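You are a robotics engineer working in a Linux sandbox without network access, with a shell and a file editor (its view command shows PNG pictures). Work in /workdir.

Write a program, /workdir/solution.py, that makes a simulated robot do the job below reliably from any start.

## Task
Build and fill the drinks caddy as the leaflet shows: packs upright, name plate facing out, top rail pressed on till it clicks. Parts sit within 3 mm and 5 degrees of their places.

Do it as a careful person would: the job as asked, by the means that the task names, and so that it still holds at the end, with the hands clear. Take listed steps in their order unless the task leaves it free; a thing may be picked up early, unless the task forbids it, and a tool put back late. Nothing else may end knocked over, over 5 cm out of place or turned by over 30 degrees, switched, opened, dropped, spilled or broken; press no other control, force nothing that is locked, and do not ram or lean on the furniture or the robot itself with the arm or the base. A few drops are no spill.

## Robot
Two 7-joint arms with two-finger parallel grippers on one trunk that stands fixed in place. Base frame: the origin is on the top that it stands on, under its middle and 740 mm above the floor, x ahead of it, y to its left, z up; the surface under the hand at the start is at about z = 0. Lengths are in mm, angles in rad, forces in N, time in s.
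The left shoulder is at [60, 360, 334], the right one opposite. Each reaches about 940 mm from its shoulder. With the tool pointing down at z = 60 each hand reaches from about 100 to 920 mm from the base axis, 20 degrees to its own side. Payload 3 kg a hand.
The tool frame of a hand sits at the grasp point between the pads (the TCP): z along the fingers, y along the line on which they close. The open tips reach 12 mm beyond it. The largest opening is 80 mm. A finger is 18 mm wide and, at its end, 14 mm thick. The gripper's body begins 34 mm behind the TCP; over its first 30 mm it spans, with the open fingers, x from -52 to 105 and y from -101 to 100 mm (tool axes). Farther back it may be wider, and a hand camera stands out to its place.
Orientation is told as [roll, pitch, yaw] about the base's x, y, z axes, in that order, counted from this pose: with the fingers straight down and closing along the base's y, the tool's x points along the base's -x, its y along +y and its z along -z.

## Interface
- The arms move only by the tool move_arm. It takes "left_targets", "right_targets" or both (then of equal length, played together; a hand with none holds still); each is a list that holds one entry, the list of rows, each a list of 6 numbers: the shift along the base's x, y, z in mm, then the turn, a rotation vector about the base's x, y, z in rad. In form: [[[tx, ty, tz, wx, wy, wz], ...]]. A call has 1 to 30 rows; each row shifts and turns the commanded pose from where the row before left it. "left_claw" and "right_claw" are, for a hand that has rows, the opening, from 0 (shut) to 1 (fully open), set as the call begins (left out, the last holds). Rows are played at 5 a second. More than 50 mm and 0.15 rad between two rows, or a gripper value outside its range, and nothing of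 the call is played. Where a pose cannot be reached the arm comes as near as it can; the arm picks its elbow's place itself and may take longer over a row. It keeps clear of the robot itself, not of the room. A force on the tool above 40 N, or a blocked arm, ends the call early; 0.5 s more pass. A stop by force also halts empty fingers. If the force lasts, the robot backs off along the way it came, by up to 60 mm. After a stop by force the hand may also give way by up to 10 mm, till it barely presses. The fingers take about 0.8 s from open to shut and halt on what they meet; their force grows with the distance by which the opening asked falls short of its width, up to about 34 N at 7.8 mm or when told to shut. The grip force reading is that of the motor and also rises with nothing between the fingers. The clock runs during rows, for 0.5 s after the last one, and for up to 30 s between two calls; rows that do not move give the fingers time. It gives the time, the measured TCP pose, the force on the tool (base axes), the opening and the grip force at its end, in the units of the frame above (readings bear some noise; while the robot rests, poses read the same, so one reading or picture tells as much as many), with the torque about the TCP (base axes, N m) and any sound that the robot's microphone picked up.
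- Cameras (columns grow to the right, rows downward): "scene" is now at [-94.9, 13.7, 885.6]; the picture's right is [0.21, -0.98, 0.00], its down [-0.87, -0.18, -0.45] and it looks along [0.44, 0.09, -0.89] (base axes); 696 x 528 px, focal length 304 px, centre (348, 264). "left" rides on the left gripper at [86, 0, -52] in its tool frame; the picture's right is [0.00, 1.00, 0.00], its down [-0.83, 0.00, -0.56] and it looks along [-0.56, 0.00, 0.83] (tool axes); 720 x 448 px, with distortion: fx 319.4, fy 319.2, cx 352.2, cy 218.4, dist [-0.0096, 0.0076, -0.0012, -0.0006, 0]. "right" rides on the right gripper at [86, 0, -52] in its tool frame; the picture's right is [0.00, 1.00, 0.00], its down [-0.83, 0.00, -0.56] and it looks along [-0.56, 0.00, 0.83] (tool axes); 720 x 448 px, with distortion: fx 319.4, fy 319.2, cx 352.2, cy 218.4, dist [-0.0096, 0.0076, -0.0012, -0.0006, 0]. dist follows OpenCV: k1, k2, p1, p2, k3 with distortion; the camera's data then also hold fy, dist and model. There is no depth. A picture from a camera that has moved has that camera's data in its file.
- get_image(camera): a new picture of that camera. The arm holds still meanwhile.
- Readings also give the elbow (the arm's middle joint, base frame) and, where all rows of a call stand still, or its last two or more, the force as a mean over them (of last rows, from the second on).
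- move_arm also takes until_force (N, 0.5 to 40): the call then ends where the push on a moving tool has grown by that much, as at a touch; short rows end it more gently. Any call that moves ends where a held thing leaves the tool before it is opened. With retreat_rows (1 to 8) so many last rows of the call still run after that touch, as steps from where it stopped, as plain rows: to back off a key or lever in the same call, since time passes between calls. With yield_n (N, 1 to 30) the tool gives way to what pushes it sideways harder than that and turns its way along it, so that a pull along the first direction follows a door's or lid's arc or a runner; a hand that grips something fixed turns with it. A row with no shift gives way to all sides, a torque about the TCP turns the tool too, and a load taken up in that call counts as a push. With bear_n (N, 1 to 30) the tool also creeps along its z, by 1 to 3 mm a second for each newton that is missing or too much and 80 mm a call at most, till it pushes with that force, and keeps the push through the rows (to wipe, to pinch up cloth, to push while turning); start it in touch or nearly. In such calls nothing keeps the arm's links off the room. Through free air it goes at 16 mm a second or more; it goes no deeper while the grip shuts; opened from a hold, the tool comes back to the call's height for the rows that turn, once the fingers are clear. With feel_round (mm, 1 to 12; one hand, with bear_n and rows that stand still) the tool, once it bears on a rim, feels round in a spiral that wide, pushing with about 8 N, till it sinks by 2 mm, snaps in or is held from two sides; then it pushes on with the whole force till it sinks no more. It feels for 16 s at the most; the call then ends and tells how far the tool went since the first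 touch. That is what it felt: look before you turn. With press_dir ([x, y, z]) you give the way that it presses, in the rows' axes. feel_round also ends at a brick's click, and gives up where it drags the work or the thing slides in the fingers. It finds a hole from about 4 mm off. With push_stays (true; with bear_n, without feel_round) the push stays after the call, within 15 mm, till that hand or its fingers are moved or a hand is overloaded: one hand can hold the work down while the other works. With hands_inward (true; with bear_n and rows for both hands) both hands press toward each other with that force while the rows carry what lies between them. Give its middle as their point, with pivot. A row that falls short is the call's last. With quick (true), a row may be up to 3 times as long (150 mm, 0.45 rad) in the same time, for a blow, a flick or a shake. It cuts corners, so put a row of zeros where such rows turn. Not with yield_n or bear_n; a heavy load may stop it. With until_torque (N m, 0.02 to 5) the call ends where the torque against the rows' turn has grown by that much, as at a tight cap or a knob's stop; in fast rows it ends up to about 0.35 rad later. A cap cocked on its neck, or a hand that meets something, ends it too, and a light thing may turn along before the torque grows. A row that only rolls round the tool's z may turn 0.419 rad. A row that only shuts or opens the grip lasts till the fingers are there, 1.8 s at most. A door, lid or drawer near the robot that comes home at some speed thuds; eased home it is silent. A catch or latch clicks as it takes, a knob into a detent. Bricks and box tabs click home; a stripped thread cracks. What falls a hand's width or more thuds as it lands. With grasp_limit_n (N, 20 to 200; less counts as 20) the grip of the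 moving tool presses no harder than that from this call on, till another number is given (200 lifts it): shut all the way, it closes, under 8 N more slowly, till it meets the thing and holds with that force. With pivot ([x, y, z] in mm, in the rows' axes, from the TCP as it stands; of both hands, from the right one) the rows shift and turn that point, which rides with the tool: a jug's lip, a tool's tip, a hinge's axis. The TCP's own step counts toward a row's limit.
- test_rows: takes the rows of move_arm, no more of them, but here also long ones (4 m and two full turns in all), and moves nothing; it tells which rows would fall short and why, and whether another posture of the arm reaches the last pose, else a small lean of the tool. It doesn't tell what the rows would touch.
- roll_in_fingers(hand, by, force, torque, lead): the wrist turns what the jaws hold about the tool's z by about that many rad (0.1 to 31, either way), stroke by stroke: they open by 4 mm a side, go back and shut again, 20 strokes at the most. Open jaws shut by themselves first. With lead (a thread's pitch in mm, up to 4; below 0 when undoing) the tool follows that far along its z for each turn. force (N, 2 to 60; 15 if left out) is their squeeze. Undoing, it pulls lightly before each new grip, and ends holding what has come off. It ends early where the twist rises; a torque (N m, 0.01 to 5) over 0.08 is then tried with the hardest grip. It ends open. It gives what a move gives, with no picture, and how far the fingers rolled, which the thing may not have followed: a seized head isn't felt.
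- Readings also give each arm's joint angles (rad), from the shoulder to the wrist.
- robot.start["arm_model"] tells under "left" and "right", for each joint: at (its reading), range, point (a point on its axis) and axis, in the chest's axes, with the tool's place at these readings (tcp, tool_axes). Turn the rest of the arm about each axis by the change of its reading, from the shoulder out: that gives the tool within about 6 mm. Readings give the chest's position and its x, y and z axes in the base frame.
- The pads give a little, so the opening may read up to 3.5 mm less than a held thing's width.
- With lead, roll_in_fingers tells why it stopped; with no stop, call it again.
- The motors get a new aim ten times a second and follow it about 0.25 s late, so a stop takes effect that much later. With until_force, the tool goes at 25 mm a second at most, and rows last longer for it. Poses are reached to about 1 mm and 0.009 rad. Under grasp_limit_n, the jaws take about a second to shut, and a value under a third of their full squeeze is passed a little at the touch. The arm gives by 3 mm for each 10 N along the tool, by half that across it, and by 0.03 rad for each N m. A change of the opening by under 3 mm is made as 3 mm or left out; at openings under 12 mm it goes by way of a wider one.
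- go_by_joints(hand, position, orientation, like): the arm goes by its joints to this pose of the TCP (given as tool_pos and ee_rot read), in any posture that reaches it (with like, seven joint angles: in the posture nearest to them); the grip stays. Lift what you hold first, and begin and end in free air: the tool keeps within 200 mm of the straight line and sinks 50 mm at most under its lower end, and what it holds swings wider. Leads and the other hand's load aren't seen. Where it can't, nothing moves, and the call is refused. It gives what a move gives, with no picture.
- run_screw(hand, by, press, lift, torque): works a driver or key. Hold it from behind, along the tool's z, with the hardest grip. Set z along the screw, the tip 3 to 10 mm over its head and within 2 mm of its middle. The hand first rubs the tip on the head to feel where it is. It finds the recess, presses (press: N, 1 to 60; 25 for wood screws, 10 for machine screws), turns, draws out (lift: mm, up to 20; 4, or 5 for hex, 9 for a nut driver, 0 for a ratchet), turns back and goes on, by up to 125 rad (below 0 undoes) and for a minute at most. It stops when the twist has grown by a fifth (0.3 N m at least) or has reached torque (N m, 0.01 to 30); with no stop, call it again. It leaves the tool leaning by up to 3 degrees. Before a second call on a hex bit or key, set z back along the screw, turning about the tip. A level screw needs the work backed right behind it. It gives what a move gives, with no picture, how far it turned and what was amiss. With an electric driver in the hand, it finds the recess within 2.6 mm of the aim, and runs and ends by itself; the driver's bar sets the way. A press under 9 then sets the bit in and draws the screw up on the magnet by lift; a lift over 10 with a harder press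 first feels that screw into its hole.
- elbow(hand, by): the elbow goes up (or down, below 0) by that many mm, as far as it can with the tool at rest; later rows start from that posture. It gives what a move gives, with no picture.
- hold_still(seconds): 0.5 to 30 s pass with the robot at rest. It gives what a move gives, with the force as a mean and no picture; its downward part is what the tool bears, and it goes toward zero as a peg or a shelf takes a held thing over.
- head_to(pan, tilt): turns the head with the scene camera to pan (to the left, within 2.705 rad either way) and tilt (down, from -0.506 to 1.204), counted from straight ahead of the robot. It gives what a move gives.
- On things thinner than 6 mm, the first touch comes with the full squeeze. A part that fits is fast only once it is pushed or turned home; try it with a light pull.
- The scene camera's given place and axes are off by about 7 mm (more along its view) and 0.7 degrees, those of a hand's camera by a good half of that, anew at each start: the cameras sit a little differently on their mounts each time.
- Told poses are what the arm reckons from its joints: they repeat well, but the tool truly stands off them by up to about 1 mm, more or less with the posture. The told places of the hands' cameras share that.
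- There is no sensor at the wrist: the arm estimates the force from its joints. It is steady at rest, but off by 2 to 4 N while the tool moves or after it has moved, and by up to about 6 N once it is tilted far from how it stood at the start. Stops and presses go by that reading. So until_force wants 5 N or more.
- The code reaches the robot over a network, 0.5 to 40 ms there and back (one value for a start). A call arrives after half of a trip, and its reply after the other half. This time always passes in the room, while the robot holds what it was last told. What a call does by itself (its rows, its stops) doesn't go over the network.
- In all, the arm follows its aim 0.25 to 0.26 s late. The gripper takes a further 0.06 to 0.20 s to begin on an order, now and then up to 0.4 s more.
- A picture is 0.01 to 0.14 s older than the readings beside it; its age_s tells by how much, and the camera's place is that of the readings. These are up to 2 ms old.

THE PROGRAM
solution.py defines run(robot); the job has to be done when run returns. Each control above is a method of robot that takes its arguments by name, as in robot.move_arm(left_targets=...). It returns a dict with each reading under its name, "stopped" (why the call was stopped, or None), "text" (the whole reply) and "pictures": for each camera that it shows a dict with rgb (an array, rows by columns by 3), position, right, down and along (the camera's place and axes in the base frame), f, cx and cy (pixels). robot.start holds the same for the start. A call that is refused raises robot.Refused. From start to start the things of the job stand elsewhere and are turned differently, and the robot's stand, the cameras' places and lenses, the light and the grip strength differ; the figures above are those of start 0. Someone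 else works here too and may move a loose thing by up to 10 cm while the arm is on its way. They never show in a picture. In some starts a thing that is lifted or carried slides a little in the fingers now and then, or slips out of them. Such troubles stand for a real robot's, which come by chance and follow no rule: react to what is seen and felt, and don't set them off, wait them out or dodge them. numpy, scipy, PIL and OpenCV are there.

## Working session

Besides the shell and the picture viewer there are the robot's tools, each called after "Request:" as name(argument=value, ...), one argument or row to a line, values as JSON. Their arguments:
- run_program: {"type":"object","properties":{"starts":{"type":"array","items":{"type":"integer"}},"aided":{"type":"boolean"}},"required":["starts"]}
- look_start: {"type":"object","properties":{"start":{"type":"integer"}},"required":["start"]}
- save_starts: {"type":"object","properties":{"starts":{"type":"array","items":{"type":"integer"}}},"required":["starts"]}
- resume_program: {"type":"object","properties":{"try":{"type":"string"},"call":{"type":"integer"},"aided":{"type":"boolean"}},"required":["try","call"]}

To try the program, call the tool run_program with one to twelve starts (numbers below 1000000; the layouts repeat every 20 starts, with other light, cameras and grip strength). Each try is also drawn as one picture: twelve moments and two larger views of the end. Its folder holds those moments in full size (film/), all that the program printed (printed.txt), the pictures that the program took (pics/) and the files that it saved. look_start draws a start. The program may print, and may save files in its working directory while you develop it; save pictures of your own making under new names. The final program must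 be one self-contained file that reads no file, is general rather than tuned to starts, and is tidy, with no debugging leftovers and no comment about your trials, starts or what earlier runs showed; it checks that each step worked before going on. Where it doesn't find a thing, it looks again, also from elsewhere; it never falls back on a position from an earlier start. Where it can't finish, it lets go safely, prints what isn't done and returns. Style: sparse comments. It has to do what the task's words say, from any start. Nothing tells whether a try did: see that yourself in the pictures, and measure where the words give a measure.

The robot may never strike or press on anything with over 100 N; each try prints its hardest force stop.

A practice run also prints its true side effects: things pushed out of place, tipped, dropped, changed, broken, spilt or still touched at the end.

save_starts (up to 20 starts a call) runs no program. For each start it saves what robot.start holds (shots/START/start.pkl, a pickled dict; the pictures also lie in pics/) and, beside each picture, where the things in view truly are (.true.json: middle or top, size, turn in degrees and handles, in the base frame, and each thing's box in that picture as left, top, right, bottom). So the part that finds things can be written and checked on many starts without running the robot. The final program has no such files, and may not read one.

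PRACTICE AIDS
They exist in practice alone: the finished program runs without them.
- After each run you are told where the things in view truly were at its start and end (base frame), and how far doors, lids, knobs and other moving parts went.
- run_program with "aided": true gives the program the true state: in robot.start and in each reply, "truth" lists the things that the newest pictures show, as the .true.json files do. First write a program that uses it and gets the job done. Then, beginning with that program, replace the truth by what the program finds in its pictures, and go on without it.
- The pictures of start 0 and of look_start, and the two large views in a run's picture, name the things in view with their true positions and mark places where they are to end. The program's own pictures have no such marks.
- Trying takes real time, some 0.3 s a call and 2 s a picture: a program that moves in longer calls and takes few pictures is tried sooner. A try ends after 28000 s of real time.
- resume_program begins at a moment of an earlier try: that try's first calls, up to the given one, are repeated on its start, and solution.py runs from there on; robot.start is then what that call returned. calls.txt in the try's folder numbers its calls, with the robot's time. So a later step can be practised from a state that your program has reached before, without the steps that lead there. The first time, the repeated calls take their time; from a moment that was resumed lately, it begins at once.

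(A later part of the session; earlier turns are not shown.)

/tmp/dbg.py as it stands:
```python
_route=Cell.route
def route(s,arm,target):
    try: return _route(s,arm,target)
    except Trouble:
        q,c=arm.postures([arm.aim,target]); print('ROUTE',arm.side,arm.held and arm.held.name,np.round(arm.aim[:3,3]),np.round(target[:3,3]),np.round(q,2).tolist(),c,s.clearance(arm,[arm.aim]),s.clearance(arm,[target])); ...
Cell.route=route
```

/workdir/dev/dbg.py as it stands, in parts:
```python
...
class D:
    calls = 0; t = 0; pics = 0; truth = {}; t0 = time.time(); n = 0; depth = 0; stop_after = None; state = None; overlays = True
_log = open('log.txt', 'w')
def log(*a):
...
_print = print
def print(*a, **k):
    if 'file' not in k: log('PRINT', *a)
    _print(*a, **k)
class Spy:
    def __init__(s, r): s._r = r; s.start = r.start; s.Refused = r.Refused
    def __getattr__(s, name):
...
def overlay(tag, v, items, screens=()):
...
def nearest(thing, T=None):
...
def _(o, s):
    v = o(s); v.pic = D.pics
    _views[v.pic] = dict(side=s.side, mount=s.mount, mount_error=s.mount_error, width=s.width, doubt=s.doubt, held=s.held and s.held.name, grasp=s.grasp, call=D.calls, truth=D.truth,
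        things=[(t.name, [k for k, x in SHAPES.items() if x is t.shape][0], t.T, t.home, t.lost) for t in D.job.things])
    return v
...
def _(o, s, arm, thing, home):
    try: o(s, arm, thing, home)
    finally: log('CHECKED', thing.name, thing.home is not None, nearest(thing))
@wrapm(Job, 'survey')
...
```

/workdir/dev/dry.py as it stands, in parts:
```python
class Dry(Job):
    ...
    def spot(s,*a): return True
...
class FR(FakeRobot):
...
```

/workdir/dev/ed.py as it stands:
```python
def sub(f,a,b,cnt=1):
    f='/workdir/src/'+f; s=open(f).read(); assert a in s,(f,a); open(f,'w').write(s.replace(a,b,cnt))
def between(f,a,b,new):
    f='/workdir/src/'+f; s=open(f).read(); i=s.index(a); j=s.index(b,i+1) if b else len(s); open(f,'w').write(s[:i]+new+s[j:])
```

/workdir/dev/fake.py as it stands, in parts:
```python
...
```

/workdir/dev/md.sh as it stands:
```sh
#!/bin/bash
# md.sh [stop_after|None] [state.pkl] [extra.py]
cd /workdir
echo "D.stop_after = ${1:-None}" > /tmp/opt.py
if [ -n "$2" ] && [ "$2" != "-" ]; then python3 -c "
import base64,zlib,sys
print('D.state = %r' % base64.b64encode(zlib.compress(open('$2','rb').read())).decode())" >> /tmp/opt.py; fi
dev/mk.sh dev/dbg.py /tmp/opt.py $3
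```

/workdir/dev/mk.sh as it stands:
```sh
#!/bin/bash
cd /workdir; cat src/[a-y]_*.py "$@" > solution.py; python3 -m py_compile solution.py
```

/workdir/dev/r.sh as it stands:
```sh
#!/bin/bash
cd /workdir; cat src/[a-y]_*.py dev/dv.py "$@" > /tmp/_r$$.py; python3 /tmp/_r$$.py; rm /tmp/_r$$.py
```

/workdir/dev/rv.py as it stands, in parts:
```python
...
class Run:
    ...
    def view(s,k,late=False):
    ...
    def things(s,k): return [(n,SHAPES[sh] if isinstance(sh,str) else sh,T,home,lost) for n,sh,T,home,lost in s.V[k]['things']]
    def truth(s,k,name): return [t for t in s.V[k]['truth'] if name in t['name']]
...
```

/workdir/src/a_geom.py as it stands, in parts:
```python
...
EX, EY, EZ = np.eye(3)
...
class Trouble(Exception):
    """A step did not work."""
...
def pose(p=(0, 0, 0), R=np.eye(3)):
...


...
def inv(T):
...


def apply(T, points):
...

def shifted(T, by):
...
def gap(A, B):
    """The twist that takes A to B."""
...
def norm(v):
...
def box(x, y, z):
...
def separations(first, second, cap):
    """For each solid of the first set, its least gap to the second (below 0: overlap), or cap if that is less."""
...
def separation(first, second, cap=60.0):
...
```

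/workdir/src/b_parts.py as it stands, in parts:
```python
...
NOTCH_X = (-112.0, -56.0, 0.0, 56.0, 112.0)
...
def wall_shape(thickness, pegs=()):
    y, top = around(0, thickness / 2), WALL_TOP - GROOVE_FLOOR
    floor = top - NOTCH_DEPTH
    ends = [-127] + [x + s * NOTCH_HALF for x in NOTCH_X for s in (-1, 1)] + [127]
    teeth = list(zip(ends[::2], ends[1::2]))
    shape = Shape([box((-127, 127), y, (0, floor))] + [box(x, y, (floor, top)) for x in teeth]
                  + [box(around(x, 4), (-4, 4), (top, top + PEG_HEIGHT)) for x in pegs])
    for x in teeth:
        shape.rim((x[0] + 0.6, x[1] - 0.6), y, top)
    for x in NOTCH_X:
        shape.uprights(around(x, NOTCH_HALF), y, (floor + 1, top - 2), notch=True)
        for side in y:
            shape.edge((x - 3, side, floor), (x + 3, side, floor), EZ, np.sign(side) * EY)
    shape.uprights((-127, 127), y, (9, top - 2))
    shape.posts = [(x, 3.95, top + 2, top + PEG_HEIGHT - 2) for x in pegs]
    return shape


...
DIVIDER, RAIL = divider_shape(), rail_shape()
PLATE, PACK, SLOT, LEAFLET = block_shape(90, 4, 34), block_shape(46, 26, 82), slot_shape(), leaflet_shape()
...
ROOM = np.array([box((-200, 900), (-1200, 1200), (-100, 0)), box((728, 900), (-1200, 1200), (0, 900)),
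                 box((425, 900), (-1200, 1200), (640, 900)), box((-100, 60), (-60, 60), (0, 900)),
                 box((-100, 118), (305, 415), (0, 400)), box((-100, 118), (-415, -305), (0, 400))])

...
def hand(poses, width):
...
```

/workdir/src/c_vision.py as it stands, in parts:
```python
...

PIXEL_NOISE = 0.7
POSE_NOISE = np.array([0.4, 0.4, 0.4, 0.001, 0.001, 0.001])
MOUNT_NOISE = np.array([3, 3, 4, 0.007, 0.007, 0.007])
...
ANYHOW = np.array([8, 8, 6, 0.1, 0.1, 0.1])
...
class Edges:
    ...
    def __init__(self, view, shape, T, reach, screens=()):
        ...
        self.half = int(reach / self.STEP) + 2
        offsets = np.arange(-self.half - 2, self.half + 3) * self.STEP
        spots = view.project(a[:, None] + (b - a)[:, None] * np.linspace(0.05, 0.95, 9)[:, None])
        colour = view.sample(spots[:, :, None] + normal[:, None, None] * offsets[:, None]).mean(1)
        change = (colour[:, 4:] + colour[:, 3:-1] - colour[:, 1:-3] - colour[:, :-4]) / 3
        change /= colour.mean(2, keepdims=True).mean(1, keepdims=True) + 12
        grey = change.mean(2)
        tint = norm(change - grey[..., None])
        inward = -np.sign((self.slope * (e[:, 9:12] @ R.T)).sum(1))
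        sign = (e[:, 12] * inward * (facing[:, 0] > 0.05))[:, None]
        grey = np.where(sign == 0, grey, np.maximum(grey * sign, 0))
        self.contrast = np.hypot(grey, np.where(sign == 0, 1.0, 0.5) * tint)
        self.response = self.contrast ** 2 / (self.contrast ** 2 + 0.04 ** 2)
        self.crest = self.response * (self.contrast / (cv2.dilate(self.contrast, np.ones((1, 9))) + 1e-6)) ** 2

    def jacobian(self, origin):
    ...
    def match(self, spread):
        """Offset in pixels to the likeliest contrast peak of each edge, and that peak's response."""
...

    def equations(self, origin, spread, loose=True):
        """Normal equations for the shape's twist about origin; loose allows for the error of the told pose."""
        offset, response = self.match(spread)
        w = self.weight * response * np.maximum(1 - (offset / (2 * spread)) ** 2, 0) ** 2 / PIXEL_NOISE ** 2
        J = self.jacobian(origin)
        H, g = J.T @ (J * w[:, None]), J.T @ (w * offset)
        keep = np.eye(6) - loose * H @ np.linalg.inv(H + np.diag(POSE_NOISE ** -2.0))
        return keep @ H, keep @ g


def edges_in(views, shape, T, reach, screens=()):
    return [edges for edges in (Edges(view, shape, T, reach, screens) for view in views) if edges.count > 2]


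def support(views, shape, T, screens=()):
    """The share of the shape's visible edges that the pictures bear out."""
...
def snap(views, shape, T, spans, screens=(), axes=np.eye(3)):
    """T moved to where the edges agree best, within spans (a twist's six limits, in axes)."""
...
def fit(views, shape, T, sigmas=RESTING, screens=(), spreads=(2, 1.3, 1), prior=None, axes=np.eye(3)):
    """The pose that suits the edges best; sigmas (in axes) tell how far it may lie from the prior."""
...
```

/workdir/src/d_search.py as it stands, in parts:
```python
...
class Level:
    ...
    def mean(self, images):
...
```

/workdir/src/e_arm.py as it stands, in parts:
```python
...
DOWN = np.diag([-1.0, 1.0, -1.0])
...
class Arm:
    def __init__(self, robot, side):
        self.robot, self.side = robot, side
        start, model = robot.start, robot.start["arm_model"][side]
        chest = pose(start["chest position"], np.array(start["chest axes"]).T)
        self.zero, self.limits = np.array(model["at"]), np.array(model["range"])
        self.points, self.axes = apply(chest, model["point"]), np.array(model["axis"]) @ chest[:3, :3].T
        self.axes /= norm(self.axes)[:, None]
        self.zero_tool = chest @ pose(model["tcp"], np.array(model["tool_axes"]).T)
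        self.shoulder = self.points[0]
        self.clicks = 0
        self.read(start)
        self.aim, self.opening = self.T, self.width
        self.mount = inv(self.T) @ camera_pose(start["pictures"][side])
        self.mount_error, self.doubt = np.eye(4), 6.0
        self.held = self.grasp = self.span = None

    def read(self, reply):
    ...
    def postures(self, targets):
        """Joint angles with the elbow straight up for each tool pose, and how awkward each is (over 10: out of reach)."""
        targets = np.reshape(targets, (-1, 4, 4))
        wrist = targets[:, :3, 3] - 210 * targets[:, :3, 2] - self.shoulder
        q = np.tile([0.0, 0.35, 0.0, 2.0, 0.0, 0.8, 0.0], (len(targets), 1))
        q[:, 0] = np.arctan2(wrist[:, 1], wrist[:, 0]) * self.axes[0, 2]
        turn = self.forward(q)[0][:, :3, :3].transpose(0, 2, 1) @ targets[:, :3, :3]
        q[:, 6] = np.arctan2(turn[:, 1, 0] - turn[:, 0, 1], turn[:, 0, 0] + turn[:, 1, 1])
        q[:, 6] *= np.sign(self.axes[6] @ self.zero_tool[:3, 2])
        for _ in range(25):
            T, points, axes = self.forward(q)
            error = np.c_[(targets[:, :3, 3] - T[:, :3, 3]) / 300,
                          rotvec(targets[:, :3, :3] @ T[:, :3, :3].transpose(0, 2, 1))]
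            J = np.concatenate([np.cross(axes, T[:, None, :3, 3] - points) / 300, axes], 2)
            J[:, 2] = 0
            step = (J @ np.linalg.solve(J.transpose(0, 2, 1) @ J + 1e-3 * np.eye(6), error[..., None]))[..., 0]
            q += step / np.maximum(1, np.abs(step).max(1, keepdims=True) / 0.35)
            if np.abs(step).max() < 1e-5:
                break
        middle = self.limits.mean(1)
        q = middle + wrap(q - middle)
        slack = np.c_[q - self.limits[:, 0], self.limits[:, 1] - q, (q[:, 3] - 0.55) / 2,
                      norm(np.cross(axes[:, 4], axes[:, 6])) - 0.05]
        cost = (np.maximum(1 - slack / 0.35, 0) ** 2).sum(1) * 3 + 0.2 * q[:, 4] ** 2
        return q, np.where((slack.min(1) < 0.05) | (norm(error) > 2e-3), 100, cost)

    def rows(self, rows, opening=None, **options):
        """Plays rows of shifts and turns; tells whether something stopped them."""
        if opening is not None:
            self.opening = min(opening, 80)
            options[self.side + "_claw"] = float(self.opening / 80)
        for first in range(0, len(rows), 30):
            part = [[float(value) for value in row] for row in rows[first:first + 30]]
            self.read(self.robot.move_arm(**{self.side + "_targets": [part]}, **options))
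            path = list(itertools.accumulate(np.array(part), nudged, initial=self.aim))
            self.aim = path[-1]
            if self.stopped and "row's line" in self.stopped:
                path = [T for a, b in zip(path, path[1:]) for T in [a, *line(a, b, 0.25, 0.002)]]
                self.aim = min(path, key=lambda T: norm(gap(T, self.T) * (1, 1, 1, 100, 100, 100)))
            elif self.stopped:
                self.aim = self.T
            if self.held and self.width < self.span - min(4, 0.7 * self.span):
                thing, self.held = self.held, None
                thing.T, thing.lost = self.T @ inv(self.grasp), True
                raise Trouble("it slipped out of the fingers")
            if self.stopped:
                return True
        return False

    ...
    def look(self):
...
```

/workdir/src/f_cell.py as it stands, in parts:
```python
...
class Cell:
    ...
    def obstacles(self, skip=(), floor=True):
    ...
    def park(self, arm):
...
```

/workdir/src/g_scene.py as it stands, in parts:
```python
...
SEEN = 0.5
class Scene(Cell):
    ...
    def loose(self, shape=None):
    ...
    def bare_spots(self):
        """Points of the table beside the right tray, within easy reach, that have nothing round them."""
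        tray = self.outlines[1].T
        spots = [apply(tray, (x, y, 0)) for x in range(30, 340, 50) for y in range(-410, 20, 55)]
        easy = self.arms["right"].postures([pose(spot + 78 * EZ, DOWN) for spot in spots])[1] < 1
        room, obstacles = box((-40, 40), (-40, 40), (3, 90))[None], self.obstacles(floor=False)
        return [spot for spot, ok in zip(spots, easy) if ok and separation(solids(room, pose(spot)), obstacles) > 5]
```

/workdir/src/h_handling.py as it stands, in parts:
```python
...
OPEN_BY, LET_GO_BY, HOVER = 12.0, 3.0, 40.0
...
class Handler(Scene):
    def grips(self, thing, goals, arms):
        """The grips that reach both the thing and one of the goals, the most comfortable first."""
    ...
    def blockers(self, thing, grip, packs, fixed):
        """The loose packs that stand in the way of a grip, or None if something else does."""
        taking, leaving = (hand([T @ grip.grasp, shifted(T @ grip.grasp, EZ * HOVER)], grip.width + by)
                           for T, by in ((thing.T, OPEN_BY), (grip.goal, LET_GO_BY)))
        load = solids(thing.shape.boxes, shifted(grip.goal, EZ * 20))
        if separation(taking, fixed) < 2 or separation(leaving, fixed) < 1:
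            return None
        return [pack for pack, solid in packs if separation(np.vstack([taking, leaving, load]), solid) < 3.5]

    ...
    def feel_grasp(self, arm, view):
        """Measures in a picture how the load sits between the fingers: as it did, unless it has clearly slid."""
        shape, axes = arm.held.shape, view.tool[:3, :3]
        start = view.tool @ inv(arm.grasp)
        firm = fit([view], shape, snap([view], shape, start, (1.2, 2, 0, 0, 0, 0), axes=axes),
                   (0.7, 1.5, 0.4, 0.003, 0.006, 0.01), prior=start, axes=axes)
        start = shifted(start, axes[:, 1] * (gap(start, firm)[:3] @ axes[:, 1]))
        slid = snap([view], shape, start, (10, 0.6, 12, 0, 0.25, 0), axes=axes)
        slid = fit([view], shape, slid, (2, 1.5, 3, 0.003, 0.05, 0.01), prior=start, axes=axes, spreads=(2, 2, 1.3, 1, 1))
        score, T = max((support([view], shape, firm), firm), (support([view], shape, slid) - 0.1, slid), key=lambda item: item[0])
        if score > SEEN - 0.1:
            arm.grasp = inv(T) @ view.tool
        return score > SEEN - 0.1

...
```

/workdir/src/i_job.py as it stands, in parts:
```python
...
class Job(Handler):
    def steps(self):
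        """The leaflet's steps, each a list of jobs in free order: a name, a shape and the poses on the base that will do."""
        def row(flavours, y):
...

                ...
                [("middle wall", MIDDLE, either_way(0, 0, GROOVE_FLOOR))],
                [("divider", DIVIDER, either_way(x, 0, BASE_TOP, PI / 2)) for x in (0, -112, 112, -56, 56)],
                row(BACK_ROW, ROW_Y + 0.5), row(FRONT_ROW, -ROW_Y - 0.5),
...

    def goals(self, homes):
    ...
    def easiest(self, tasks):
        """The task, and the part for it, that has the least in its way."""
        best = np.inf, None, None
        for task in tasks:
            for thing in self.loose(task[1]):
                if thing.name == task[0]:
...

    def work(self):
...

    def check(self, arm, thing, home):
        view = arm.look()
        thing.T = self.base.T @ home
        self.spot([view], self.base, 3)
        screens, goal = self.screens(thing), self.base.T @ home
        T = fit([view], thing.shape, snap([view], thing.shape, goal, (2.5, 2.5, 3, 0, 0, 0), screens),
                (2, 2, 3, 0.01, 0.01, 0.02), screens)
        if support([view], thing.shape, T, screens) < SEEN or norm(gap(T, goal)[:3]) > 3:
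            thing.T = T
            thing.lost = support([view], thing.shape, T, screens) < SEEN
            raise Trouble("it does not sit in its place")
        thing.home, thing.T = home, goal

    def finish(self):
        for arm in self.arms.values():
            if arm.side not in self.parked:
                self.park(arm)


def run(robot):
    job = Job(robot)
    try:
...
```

```bash
cd /workdir && cat > /tmp/e.py <<'E'
from ed import *
sub('c_vision.py','PIXEL_NOISE = 0.7\n','PIXEL_NOISE, OUTLINE_NOISE = 0.7, 0.5\n')
sub('c_vision.py','''        inward = -np.sign((self.slope * (e[:, 9:12] @ R.T)).sum(1))
        sign = (e[:, 12] * inward * (facing[:, 0] > 0.05))[:, None]
''','''        outward = [np.sign((self.slope * (e[:, k:k + 3] @ R.T)).sum(1)) for k in (6, 9)]
        self.outward = np.mean(outward, 0)
        sign = (-e[:, 12] * outward[1] * (facing[:, 0] > 0.05))[:, None]
''')
between('c_vision.py','    def equations(','\n\ndef edges_in','''    def equations(self, origin, spread):
        """Normal equations for the shape's twist about origin, allowing for a blurred outline and the told pose's error."""
        offset, response = self.match(spread)
        w = self.weight * response * np.maximum(1 - (offset / (2 * spread)) ** 2, 0) ** 2 / PIXEL_NOISE ** 2
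        J = self.jacobian(origin)
        N = np.c_[J, self.outward]
        shared = J.T @ (N * w[:, None]) @ np.linalg.inv(N.T @ (N * w[:, None]) + np.diag(np.r_[POSE_NOISE, OUTLINE_NOISE] ** -2.0))
        K = (J.T - shared @ N.T) * w
        return K @ J, K @ offset
''')
sub('b_parts.py','''box((-100, 60), (-60, 60), (0, 900)),
                 box((-100, 118), (305, 415), (0, 400)), box((-100, 118), (-415, -305), (0, 400))])''','''box((-100, 75), (-60, 60), (0, 900)),
                 box((-100, 135), (280, 440), (0, 400)), box((-100, 135), (-440, -280), (0, 400))])''')
sub('e_arm.py','''        self.shoulder = self.points[0]
''','''        self.shoulder = self.points[0]
        self.limits[3, 1] += 0.15  # The robot folds closer than the upright elbow allows by leaning it.
''')
sub('e_arm.py','''        slack = np.c_[q - self.limits[:, 0], self.limits[:, 1] - q, (q[:, 3] - 0.55) / 2,
                      norm(np.cross(axes[:, 4], axes[:, 6])) - 0.05]''','''        wrists = np.stack([wrist + self.shoulder, points[:, 4]], 1)
        apart = norm(wrists[..., :2] - self.shoulder[:2] * (1, -1)).min(1)
        slack = np.c_[q - self.limits[:, 0], self.limits[:, 1] - q, (q[:, 3] - 0.55) / 2, (apart - 285) / 200,
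                      norm(np.cross(axes[:, 4], axes[:, 6])) - 0.05]''')
sub('e_arm.py','''            elif self.stopped:
                self.aim = self.T
''','''            elif self.stopped or "out of reach" in self.text:
                self.aim, self.stopped = self.T, self.stopped or "out of reach"
''')
sub('h_handling.py','(0.7, 1.5, 0.4, 0.003, 0.006, 0.01)','(1.2, 1.5, 0.7, 0.003, 0.006, 0.01)')
sub('h_handling.py','(1.2, 2, 0, 0, 0, 0)','(1.5, 2, 0, 0, 0, 0)')
between('i_job.py','    def check(','    def finish','''    def check(self, arm, thing, home):
        views = [arm.look()]
        thing.T = self.base.T @ home
        self.spot(views, self.base, 3)
        screens, goal = self.screens(thing), self.base.T @ home
        seated = fit(views, thing.shape, goal, (1, 1, 0.5, 0.02, 0.01, 0.02), screens)
        other = fit(views, thing.shape, snap(views, thing.shape, goal, (3, 3, 8, 0, 0, 0), screens), ANYHOW, screens)
        score, doubt = (support(views, thing.shape, T, screens) for T in (seated, other))
        if score < max(SEEN - 0.1, doubt - 0.15):
            thing.T, thing.lost = other, doubt < SEEN
            raise Trouble("it does not sit in its place")
        thing.home, thing.T = home, goal

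''')
between('i_job.py','    def finish(','\n\ndef run','''    def finish(self):
        for arm in self.arms.values():
            try:
                if arm.side not in self.parked:
                    self.park(arm)
            except Trouble as trouble:
                print(trouble)
''')
E
PYTHONPATH=dev python3 /tmp/e.py && cat >> dev/dbg.py <<'E'
E
python3 - <<'E'
s=open('/workdir/dev/dbg.py').read()
s=s.replace("""    finally: log('CHECKED', thing.name, thing.home is not None, nearest(thing))""","""    finally: log('CHECKED', thing.name, thing.home is not None, nearest(thing)); overlay('check_' + thing.name, D.last, [(thing.shape, thing.T)], s.screens(thing))""")
s=s.replace("v = o(s); v.pic = D.pics","v = o(s); v.pic = D.pics; D.last = v")
open('/workdir/dev/dbg.py','w').write(s)
E
cat > /tmp/t.py <<'E'
for d,ks in (('runs/009_start28',(27,28,29,30)),('runs/009_start30',(27,28)),('runs/009_start42',range(20,36)),('runs/009_start44',range(20,36))):
    R=Run(d)
    for k in ks:
        if k not in R.V or not R.V[k]['held']: continue
        v=R.view(k); a=v.arm; nm=a.held
        sh=[t for t in R.things(k) if t[0]==nm][0][1]
        class H: shape=sh
        a.held=H; g=a.grasp
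        ok=Handler.feel_grasp(None,a,v); T=v.tool@inv(a.grasp)
        tr=R.truth(k,nm.split()[-1])
        c=apply(T,(sh.lo+sh.hi)/2)
        print(d,k,nm,ok,gap(inv(g),inv(a.grasp)).round(2),'%.2f'%support([v],sh,T),[(c-t['centre']).round(1) for t in tr][:1])
E
dev/r.sh dev/rv.py /tmp/t.py; N="(2,4,10,11,14,15,3,5)" dev/r.sh dev/fake.py dev/dry.py
```

```text
runs/009_start28 27 name plate True [-0.82  0.7  -0.34  0.    0.    0.  ] 0.80 [array([0.2, 1. , 1.7])]
runs/009_start28 28 name plate True [ 0.02  0.15 -0.09  0.    0.   -0.  ] 0.83 [array([-0.3,  1.1,  3.8])]
runs/009_start28 29 name plate True [ 0.    0.05 -0.19  0.    0.    0.  ] 0.82 [array([0.1, 1.1, 4.5])]
runs/009_start28 30 name plate True [-0.03  0.06 -0.22  0.    0.   -0.  ] 0.81 [array([-0.2,  0.9,  3.9])]
runs/009_start30 27 name plate True [-0.13 -1.18 -0.   -0.    0.    0.  ] 0.78 [array([-2. , -0.5,  0.4])]
runs/009_start30 28 name plate True [-0.05 -0.08 -0.    0.    0.   -0.  ] 0.75 [array([-2.5, -1. ,  0.6])]
runs/009_start42 24 berry True [ 0.82  0.35 -0.53 -0.   -0.    0.  ] 0.74 [array([ 2. , -0.2,  1.3])]
runs/009_start42 27 cocoa True [-0.42 -1.15  0.08  0.    0.01  0.  ] 0.77 [array([ 0.5, -1.9, -1.6])]
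runs/009_start42 30 name plate True [-0.01  0.45  0.05  0.   -0.    0.  ] 0.66 [array([-0.2,  0.3,  1.2])]
runs/009_start42 31 name plate True [-0.03  0.    0.01  0.   -0.    0.  ] 0.69 [array([ 0.5, -0.6,  0.4])]
runs/009_start44 25 coffee True [-0.08 -0.99 -2.06  0.    0.07 -0.  ] 0.73 [array([-0.5, -1.6,  0.8])]
runs/009_start44 28 cocoa True [ 0.06 -0.89  0.25  0.    0.04 -0.  ] 0.83 [array([ 3.7, -0.8, -1. ])]
runs/009_start44 31 name plate True [-2.04 -0.75 -0.81  0.    0.    0.  ] 0.86 [array([ 1.3, -0.5,  0.9])]
runs/009_start44 32 name plate True [-0.14 -0.01  0.04  0.   -0.    0.  ] 0.88 [array([ 1. , -1. ,  0.3])]
divider: no grip suits it
divider: no grip suits it
divider: no grip suits it
divider: no grip suits it
divider: no grip suits it
divider: no grip suits it
FAIL the divider would not go in
2 rows 841 20s ber(0.2,0.2)>0 nam(0.4,0.4)0 lon/L(0.6,0.6)x-840 lon/L(0.4,0.4)0 mid/L(0.2,0.2)x-1040 div(0.2,0.2)1 min(0.2,0.2)>0 div(0.2,0.2)0 div/L(0.2,0.2)0
divider: no grip suits it
divider: no grip suits it
divider: no grip suits it
divider: no grip suits it
divider: no grip suits it
divider: no grip suits it
FAIL the divider would not go in
4 rows 1051 29s coc/L>0 cof/L(0.2,0.2)>0 nam(0.2,0.2)0 lon/L(0.4,0.4)x-840 lon/L(0.2,0.2)0 mid/L(0.2,0.2)x-1040 div/L(0.2,0.2)0 div(0.2,0.2)1 div(0.2,0.2)0 min>0 div(0.2,0.2)2
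divider: no grip suits it
divider: no grip suits it
divider: no grip suits it
divider: no grip suits it
divider: no grip suits it
divider: no grip suits it
FAIL the divider would not go in
10 rows 893 22s coc/L>0 nam(0.4,0.4)0 lon/L(0.4,0.4)x-840 lon/L(0.2,0.2)0 mid/L(0.2,0.2)x-1040 div/L(0.2,0.2)1 div(0.2,0.2)1 div(0.2,0.2)1 cha(0.2,0.2)>0 div/L(0.2,0.2)1
11 rows 1778 31s ber/L>0 nam(0.2,0.2)3 lon/L(0.4,0.4)x-840 lon/L(0.2,0.2)0 mid/Lx-562 div/L(0.2,0.2)0 div(0.2,0.2)1 div(0.2,0.2)1 min>0 div(0.2,0.2)0 div(0.2,0.2)0 ber1 cof0 cha0 mal0 ora(0.4,0.4)1 coc/L(0.2,0.2)0 lem/L(0.2,0.2)0 min0 top/L(0.2,0.2)0
orange: no grip suits it
orange: no grip suits it
orange: no grip suits it
orange: no grip suits it
orange: no grip suits it
orange: no grip suits it
FAIL the orange would not go in
14 rows 3349 128s coc/L>0 nam/L(0.2,0.2)2 lon/L(0.4,0.4)x-840 lon/L(0.2,0.2)0 mid/Lx-562 div/L(0.2,0.2)0 div/L(0.2,0.2)2 div(0.2,0.2)1 min>0 div(0.2,0.2)0 div(0.2,0.2)0 ber(0.4,0.4)0 cof(0.2,0.2)0 cha0 mal0 coc(0.2,0.2)2 min0 ora>0 lem(0.2,0.2)0 ora>0 ora>0 ora>0 ora>0 ora>0 ora>0 ora>0 ora>0 ora>0 ora>0 ora>0 ora>0 ora>0 ora>0 ora>0 ora>0 ora>0 ora>0 ora>0 ora>0 ora>0 ora>0 ora>0 ora>0
divider: the coffee pack cannot be gripped
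divider: the coffee pack cannot be gripped
divider: the coffee pack cannot be gripped
divider: the coffee pack cannot be gripped
divider: the coffee pack cannot be gripped
divider: the coffee pack cannot be gripped
FAIL the divider would not go in
15 rows 837 105s ber/L>0 nam(0.2,0.2)3 lon/L(0.2,0.2)x-840 lon/L(0.2,0.2)0 mid/L(0.2,0.2)x-1040 div/L(0.2,0.2)0 div(0.2,0.2)1 div(0.2,0.2)1
coffee: the cocoa pack cannot be gripped
coffee: the cocoa pack cannot be gripped
coffee: the cocoa pack cannot be gripped
coffee: the cocoa pack cannot be gripped
coffee: the cocoa pack cannot be gripped
coffee: the cocoa pack cannot be gripped
FAIL the coffee would not go in
3 rows 1296 74s ber/L>0 nam(0.2,0.2)3 lon/L(0.4,0.4)x-840 lon/L(0.2,0.2)0 mid/Lx-1041 div/L(0.2,0.2)0 div(0.2,0.2)1 div(0.2,0.2)1 cha(0.2,0.2)>0 div/L(0.2,0.2)0 div/L(0.2,0.2)0 ber/L(0.4,0.4)0 cha0 mal0
divider: the chai pack cannot be gripped
divider: the chai pack cannot be gripped
divider: the chai pack cannot be gripped
divider: the chai pack cannot be gripped
divider: the chai pack cannot be gripped
divider: the chai pack cannot be gripped
FAIL the divider would not go in
5 rows 764 74s coc(0.2,0.2)>0 nam(0.4,0.4)2 lon/L(0.6,0.6)x-840 lon/L(0.4,0.4)1 mid/L(0.2,0.2)x-1040 div/L(0.2,0.2)2 min/L(0.2,0.2)>0 div/L(0.2,0.2)1
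```

```bash
cd /workdir && cat > /tmp/e.py <<'E'
from ed import *
sub('i_job.py','''        best = np.inf, None, None
        for task in tasks:
''','''        best = np.inf, None, None
        for task in sorted(tasks, key=lambda task: norm(self.goals(task[2])[0][:3, 3] - self.arms["left"].shoulder)):
''')
sub('i_job.py','for x in (0, -112, 112, -56, 56)','for x in NOTCH_X')
sub('g_scene.py','''        easy = self.arms["right"].postures([pose(spot + 78 * EZ, DOWN) for spot in spots])[1] < 1
''','''        easy = np.max([arm.postures([pose(spot + 78 * EZ, DOWN) for spot in spots])[1] for arm in self.arms.values()], 0) < 1.5
''')
E
PYTHONPATH=dev python3 /tmp/e.py; python3 - <<'E'
s=open('/workdir/dev/dbg.py').read()
s=s.replace("""    if 'file' not in k: log('PRINT', *a)
    _print(*a, **k)""","""    if 'file' not in k:
        log('PRINT', *a); D.troubles += 1
        if D.troubles > D.max_troubles: D.max_troubles = 1e9; raise RuntimeError('too many troubles')
    _print(*a, **k)""").replace("overlays = True","overlays = True; troubles = 0; max_troubles = 4")
open('/workdir/dev/dbg.py','w').write(s)
E
N="(4,10,11,14)" dev/r.sh dev/fake.py dev/dry.py; dev/md.sh None
```

```text
divider: no grip suits it
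divider: no grip suits it
divider: no grip suits it
divider: no grip suits it
divider: no grip suits it
divider: no grip suits it
FAIL the divider would not go in
4 rows 1030 16s coc/L>0 cof/L(0.2,0.2)>0 nam(0.2,0.2)0 lon/L(0.4,0.4)0 lon/L(0.2,0.2)0 mid/L(0.2,0.2)x-1040 div/L(0.2,0.2)1 div(0.2,0.2)1 div(0.2,0.2)0 min>0 div(0.2,0.2)0
divider: no grip suits it
divider: no grip suits it
divider: no grip suits it
divider: no grip suits it
divider: no grip suits it
divider: no grip suits it
FAIL the divider would not go in
10 rows 894 14s coc/L>0 nam(0.4,0.4)0 lon/L(0.4,0.4)x-840 lon/L(0.2,0.2)0 mid/L(0.2,0.2)x-1040 div/L(0.2,0.2)1 div(0.2,0.2)1 div(0.2,0.2)0 cha(0.2,0.2)>0 div/L(0.2,0.2)1
11 rows 1741 16s ber/L>0 nam(0.2,0.2)3 lon/L(0.4,0.4)x-840 lon/L(0.2,0.2)0 mid/Lx-562 div/L(0.2,0.2)1 div(0.2,0.2)1 div(0.2,0.2)1 min(0.2,0.2)>0 div(0.2,0.2)0 div(0.2,0.2)0 ber1 cof0 cha0 mal0 ora(0.4,0.4)1 coc/L(0.2,0.2)0 lem/L(0.2,0.2)0 min/L(0.2,0.2)0 top/L(0.2,0.2)0
orange: no grip suits it
orange: no grip suits it
orange: no grip suits it
orange: no grip suits it
orange: no grip suits it
orange: no grip suits it
FAIL the orange would not go in
14 rows 2405 43s coc/L>0 nam/L(0.2,0.2)2 lon/L(0.4,0.4)x-840 lon/L(0.2,0.2)0 mid/Lx-562 div/L(0.2,0.2)2 div/L(0.2,0.2)1 div(0.2,0.2)1 min>0 div(0.2,0.2)0 div(0.2,0.2)0 ber(0.4,0.4)0 cof(0.2,0.2)0 cha0 mal0 coc(0.2,0.2)2 min0 ora>0 lem(0.2,0.2)0 ora>0 ora>0 ora>0 ora>0 ora>0 ora>0 ora>0 ora>0 ora>0 ora>0 ora>0 ora>0 ora>0 ora>0 ora>0 ora>0 ora>0 ora>0 ora>0 ora>0 ora>0 ora>0 ora>0 ora>0
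```

```bash
cd /workdir && sed '/^for n in eval/,$d' dev/dry.py > dev/dry0.py && cat > /tmp/t.py <<'E'
np.set_printoptions(precision=1,suppress=True,linewidth=200)
for n in (4,10):
    r=FR(n); j=Dry(r); j.n=n; j.log=[]; j.alt=0; j.flip=1
    try: j.work()
    except Trouble as e: print('FAIL',e)
    task=j.todo[0][0]; th=j.loose(DIVIDER)[0]
    print('thing',th.T[:3,3],'goal',j.goals(task[2])[0][:3,3], task[2][0][:3,3])
    gs=j.grips(th,j.goals(task[2]),j.arms.values()); print(len(gs))
    fixed=j.obstacles([th,*j.loose(PACK)])
    for g in gs[:8]:
        taking, leaving = (hand([T @ g.grasp, shifted(T @ g.grasp, EZ * HOVER)], g.width + by) for T, by in ((th.T, OPEN_BY), (g.goal, LET_GO_BY)))
        print(g.arm.side,g.grasp[:3,3],g.grasp[:3,2],separation(taking,fixed),separation(leaving,fixed),separations(leaving,fixed,5)[:14])
E
dev/r.sh dev/fake.py dev/dry0.py /tmp/t.py | grep -v "no grip"
```

```text
FAIL the divider would not go in
thing [318. -55.  10.] goal [257.  265.8  18. ] [112.   0.  18.]
8
left [-23.   0.  38.] [ 0.4 -0.  -0.9] 23.146819678952053 0.9626057783437947 [5.  5.  5.  5.  5.  5.  1.3 3.1 1.  5.  1.3 3.1 1.  5. ]
left [23.  0. 38.] [-0.6  0.  -0.8] 22.44954788713351 -2.137105563515142 [ 5.   5.   5.   5.   5.   5.  -0.   2.8 -2.1  2.9 -0.   2.8 -2.1  2.9]
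left [-23.   0.  38.] [ 0.4  0.  -0.9] 23.146819678952053 0.9626057783437947 [5.  5.  5.  5.  5.  5.  1.3 3.1 1.  5.  1.3 3.1 1.  5. ]
left [-23.   0.  38.] [ 0.6 -0.  -0.8] 22.44954788713351 -2.1371055635151066 [ 5.   5.   5.   5.   5.   5.  -0.   2.8 -2.1  2.9 -0.   2.8 -2.1  2.9]
left [23.  0. 38.] [-0.7  0.  -0.7] 17.738455047891478 -5.2882480869887125 [ 5.   5.   5.   5.   5.   5.  -0.6  3.  -5.3 -0.6 -0.6  3.  -3.5 -0.5]
left [-23.   0.  38.] [ 0.6  0.  -0.8] 7.8599799568746676 -2.137105563515103 [ 5.   5.   5.   5.   5.   5.  -0.   2.8 -2.1  2.9 -0.   2.8 -2.1  2.9]
left [23.  0. 38.] [-0.4  0.  -0.9] 9.135280013398061 0.9626057783437787 [5.  5.  5.  5.  5.  5.  1.3 3.1 1.  5.  1.3 3.1 1.  5. ]
left [23.  0. 38.] [-0.4  0.  -0.9] 23.146819678952053 0.9626057783437556 [5.  5.  5.  5.  5.  5.  1.3 3.1 1.  5.  1.3 3.1 1.  5. ]
FAIL the divider would not go in
thing [318. -55.  10.] goal [188.2 202.1  18. ] [112.   0.  18.]
9
left [-23.   0.  38.] [ 0.4 -0.  -0.9] 23.146819678952053 0.9626057783437796 [5.  5.  5.  5.  5.  5.  1.3 3.1 1.  5.  1.3 3.1 1.  5. ]
left [23.  0. 38.] [-0.6  0.  -0.8] 22.44954788713351 -2.1371055635151173 [ 5.   5.   5.   5.   5.   5.  -0.   2.8 -2.1  2.9 -0.   2.8 -2.1  2.9]
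left [23.  0. 38.] [-0.6  0.  -0.8] 17.85997995687468 -2.137105563515121 [ 5.   5.   5.   5.   5.   5.  -0.   2.8 -2.1  2.9 -0.   2.8 -2.1  2.9]
left [-23.   0.  38.] [ 0.6 -0.  -0.8] 22.44954788713351 -2.1371055635151217 [ 5.   5.   5.   5.   5.   5.  -0.   2.8 -2.1  2.9 -0.   2.8 -2.1  2.9]
left [-23.   0.  38.] [ 0.4  0.  -0.9] 23.146819678952053 0.9626057783437769 [5.  5.  5.  5.  5.  5.  1.3 3.1 1.  5.  1.3 3.1 1.  5. ]
left [23.  0. 38.] [-0.4  0.  -0.9] 23.146819678952053 0.9626057783437796 [5.  5.  5.  5.  5.  5.  1.3 3.1 1.  5.  1.3 3.1 1.  5. ]
left [23.  0. 38.] [-0.7  0.  -0.7] 22.465958578838787 -5.288248086988708 [ 5.   5.   5.   5.   5.   5.  -0.6  3.  -3.5 -0.5 -0.6  3.  -5.3 -0.6]
left [-23.   0.  38.] [ 0.6  0.  -0.8] 7.8599799568746676 -2.137105563515119 [ 5.   5.   5.   5.   5.   5.  -0.   2.8 -2.1  2.9 -0.   2.8 -2.1  2.9]
```

```bash
cd /workdir && cat > /tmp/e.py <<'E'
from ed import *
sub('h_handling.py','separation(leaving, fixed) < 1:','separation(leaving, fixed) < 0.5:')
E
PYTHONPATH=dev python3 /tmp/e.py; dev/md.sh None
```

```text
(no output)
```

Request:
run_program(
  starts=[31,24,34],
  aided=true,
)

```text
start 31: the program ran to its end; ended at 256 s after 133 calls; force stops 0; side effects: caddy plate is still touched; picture: runs/011_start31/film.png
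truly, at the start (base frame, mm): caddy base middle [318.0, 184.0, 9.0], turned -96.0 degrees; long side middle [238.0, 485.0, 37.0], turned -90.0 degrees; long side middle [303.0, 485.0, 37.0], turned -90.0 degrees; thick middle wall middle [373.0, 485.0, 44.0], turned -90.0 degrees; dark divider middle [223.0, -56.0, 33.0], turned -1.0 degrees; dark divider middle [222.0, -196.0, 33.0], turned -1.0 degrees; dark divider middle [269.0, -57.0, 33.0], turned -1.0 degrees; dark divider middle [268.0, -197.0, 33.0], turned -1.0 degrees; dark divider middle [315.0, -57.0, 33.0], turned -1.0 degrees; name plate middle [314.0, -197.0, 27.0], turned -91.0 degrees; orange drink pack middle [460.0, -49.0, 51.0], turned 81.0 degrees; cocoa drink pack middle [376.0, -164.0, 51.0], turned -91.0 degrees; lemon drink pack middle [459.0, -260.0, 51.0], turned -177.0 degrees; mint drink pack middle [378.0, -20.0, 51.0], turned -91.0 degrees; berry drink pack middle [392.0, -242.0, 51.0], turned 100.0 degrees; coffee drink pack middle [442.0, -164.0, 51.0], turned -91.0 degrees
truly, at the end (base frame, mm): caddy base middle [314.0, 181.0, 9.0], turned -95.0 degrees; long side middle [238.0, 485.0, 37.0], turned -90.0 degrees; long side middle [303.0, 485.0, 37.0], turned -90.0 degrees; thick middle wall middle [373.0, 485.0, 44.0], turned -90.0 degrees; dark divider middle [223.0, -56.0, 33.0], turned -1.0 degrees; dark divider middle [269.0, -57.0, 33.0], turned -1.0 degrees; dark divider middle [268.0, -197.0, 33.0], turned -1.0 degrees; dark divider middle [315.0, -57.0, 33.0], turned -1.0 degrees; name plate middle [253.0, 186.0, 90.0], turned -96.0 degrees; orange drink pack middle [460.0, -49.0, 51.0], turned 81.0 degrees; cocoa drink pack middle [376.0, -164.0, 51.0], turned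 -91.0 degrees; lemon drink pack middle [459.0, -260.0, 51.0], turned -177.0 degrees; mint drink pack middle [378.0, -20.0, 51.0], turned -91.0 degrees; berry drink pack middle [558.0, -210.0, 41.0], turned 0.0 degrees; coffee drink pack middle [442.0, -164.0, 51.0], turned -91.0 degrees; chai drink pack middle [377.0, -92.0, 51.0], turned -91.0 degrees
name plate: it stopped 3 mm above its place
name plate: it stopped 3 mm above its place
name plate: it stopped 3 mm above its place
name plate: it stopped 3 mm above its place
    ~~~~^^^^^^^^^^^^
  File "solution.py", line 1489, in run
    job.work()
    ~~~~~~~~^^
  File "solution.py", line 1350, in work
    self.install(thing, task[2])
    ~~~~~~~~~~~~^^^^^^^^^^^^^^^^
  File "solution.py", line 1363, in install
    print("%s: %s" % (thing.name, trouble))
    ~~~~~^^^^^^^^^^^^^^^^^^^^^^^^^^^^^^^^^^
  File "solution.py", line 1510, in print
    if D.troubles > D.max_troubles: D.max_troubles = 1e9; raise RuntimeError('too many troubles')
                                                          ^^^^^^^^^^^^^^^^^^^^^^^^^^^^^^^^^^^^^^^
RuntimeError: too many troubles

start 24: the program ran to its end; ended at 426 s after 203 calls; force stops 1, the hardest at 40 N; side effects: caddy cross3 is still touched; picture: runs/011_start24/film.png
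truly, at the start (base frame, mm): caddy base middle [329.0, 180.0, 9.0], turned 130.0 degrees; long side middle [238.0, 485.0, 37.0], turned -90.0 degrees; long side middle [303.0, 485.0, 37.0], turned -90.0 degrees; thick middle wall middle [373.0, 485.0, 44.0], turned -90.0 degrees; dark divider middle [226.0, -55.0, 33.0], turned 0.0 degrees; dark divider middle [226.0, -195.0, 33.0], turned 0.0 degrees; dark divider middle [272.0, -55.0, 33.0], turned 0.0 degrees; dark divider middle [272.0, -195.0, 33.0], turned 0.0 degrees; dark divider middle [318.0, -55.0, 33.0], turned 0.0 degrees; name plate middle [318.0, -195.0, 27.0], turned -90.0 degrees; orange drink pack middle [461.0, -77.0, 51.0], turned 174.0 degrees; cocoa drink pack middle [365.0, -158.0, 51.0], turned 149.0 degrees; lemon drink pack middle [437.0, -237.0, 51.0], turned -135.0 degrees; mint drink pack middle [380.0, -17.0, 51.0], turned -90.0 degrees; berry drink pack middle [380.0, -233.0, 51.0], turned -90.0 degrees; coffee drink pack middle [427.0, -146.0, 51.0], turned 2.0 degrees
truly, at the end (base frame, mm): caddy base middle [328.0, 181.0, 9.0], turned 130.0 degrees; long side middle [360.0, 207.0, 37.0], turned 130.0 degrees; long side middle [297.0, 154.0, 37.0], turned 130.0 degrees; thick middle wall middle [329.0, 181.0, 44.0], turned 130.0 degrees; dark divider middle [222.0, -54.0, 33.0], turned 0.0 degrees; dark divider middle [222.0, -194.0, 33.0], turned 0.0 degrees; dark divider middle [268.0, -55.0, 33.0], turned 0.0 degrees; dark divider middle [257.0, 267.0, 116.0], turned -50.0 degrees; dark divider middle [314.0, -55.0, 33.0], turned 0.0 degrees; name plate middle [375.0, 221.0, 27.0], turned 130.0 degrees; orange drink pack middle [459.0, -78.0, 51.0], turned 173.0 degrees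; cocoa drink pack middle [561.0, -260.0, 41.0], turned -179.0 degrees; lemon drink pack middle [435.0, -237.0, 51.0], turned -135.0 degrees; mint drink pack middle [378.0, -17.0, 51.0], turned -90.0 degrees; berry drink pack middle [378.0, -233.0, 51.0], turned -90.0 degrees; coffee drink pack middle [463.0, -314.0, 41.0], turned -1.0 degrees
long side: it does not sit in its place
long side: the base has been moved
long side: the base has been moved
divider: it stopped 12 mm above its place
    ~~~~^^^^^^^^^^^^
  File "solution.py", line 1489, in run
    job.work()
    ~~~~~~~~^^
  File "solution.py", line 1350, in work
    self.install(thing, task[2])
    ~~~~~~~~~~~~^^^^^^^^^^^^^^^^
  File "solution.py", line 1363, in install
    print("%s: %s" % (thing.name, trouble))
    ~~~~~^^^^^^^^^^^^^^^^^^^^^^^^^^^^^^^^^^
  File "solution.py", line 1510, in print
    if D.troubles > D.max_troubles: D.max_troubles = 1e9; raise RuntimeError('too many troubles')
                                                          ^^^^^^^^^^^^^^^^^^^^^^^^^^^^^^^^^^^^^^^
RuntimeError: too many troubles

start 34: the program ran to its end; ended at 252 s after 128 calls; force stops 0; side effects: caddy plate is still touched; picture: runs/011_start34/film.png
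truly, at the start (base frame, mm): caddy base middle [298.0, 180.0, 9.0], turned -88.0 degrees; long side middle [238.0, 485.0, 37.0], turned -90.0 degrees; long side middle [303.0, 485.0, 37.0], turned -90.0 degrees; thick middle wall middle [373.0, 485.0, 44.0], turned -90.0 degrees; dark divider middle [226.0, -55.0, 33.0], turned 0.0 degrees; dark divider middle [226.0, -195.0, 33.0], turned 0.0 degrees; dark divider middle [272.0, -55.0, 33.0], turned 0.0 degrees; dark divider middle [272.0, -195.0, 33.0], turned 0.0 degrees; dark divider middle [318.0, -55.0, 33.0], turned 0.0 degrees; name plate middle [318.0, -195.0, 27.0], turned -90.0 degrees; orange drink pack middle [466.0, -189.0, 51.0], turned -65.0 degrees; cocoa drink pack middle [412.0, -150.0, 51.0], turned -94.0 degrees; lemon drink pack middle [468.0, -252.0, 51.0], turned 25.0 degrees; mint drink pack middle [380.0, -17.0, 51.0], turned -90.0 degrees; berry drink pack middle [408.0, -255.0, 51.0], turned 104.0 degrees; coffee drink pack middle [419.0, 47.0, 41.0], turned 91.0 degrees
truly, at the end (base frame, mm): caddy base middle [297.0, 179.0, 9.0], turned -88.0 degrees; long side middle [238.0, 485.0, 37.0], turned -90.0 degrees; long side middle [303.0, 485.0, 37.0], turned -90.0 degrees; thick middle wall middle [373.0, 485.0, 44.0], turned -90.0 degrees; dark divider middle [226.0, -55.0, 33.0], turned 0.0 degrees; dark divider middle [226.0, -195.0, 33.0], turned 0.0 degrees; dark divider middle [272.0, -55.0, 33.0], turned 0.0 degrees; dark divider middle [272.0, -195.0, 33.0], turned 0.0 degrees; dark divider middle [318.0, -55.0, 33.0], turned 0.0 degrees; name plate middle [235.0, 176.0, 67.0], turned -88.0 degrees; orange drink pack middle [561.0, -260.0, 41.0], turned 0.0 degrees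; cocoa drink pack middle [412.0, -150.0, 51.0], turned -94.0 degrees; lemon drink pack middle [467.0, -254.0, 51.0], turned 26.0 degrees; mint drink pack middle [380.0, -17.0, 51.0], turned -90.0 degrees; berry drink pack middle [560.0, -151.0, 41.0], turned 135.0 degrees; coffee drink pack middle [419.0, 47.0, 41.0], turned 91.0 degrees
Looking again: the base is not clear to see
name plate: it slipped out of the fingers
name plate: it does not sit in its place
name plate: the place is out of the left hand's reach
    ~~~~^^^^^^^^^^^^
  File "solution.py", line 1489, in run
    job.work()
    ~~~~~~~~^^
  File "solution.py", line 1350, in work
    self.install(thing, task[2])
    ~~~~~~~~~~~~^^^^^^^^^^^^^^^^
  File "solution.py", line 1363, in install
    print("%s: %s" % (thing.name, trouble))
    ~~~~~^^^^^^^^^^^^^^^^^^^^^^^^^^^^^^^^^^
  File "solution.py", line 1510, in print
    if D.troubles > D.max_troubles: D.max_troubles = 1e9; raise RuntimeError('too many troubles')
                                                          ^^^^^^^^^^^^^^^^^^^^^^^^^^^^^^^^^^^^^^^
RuntimeError: too many troubles
```

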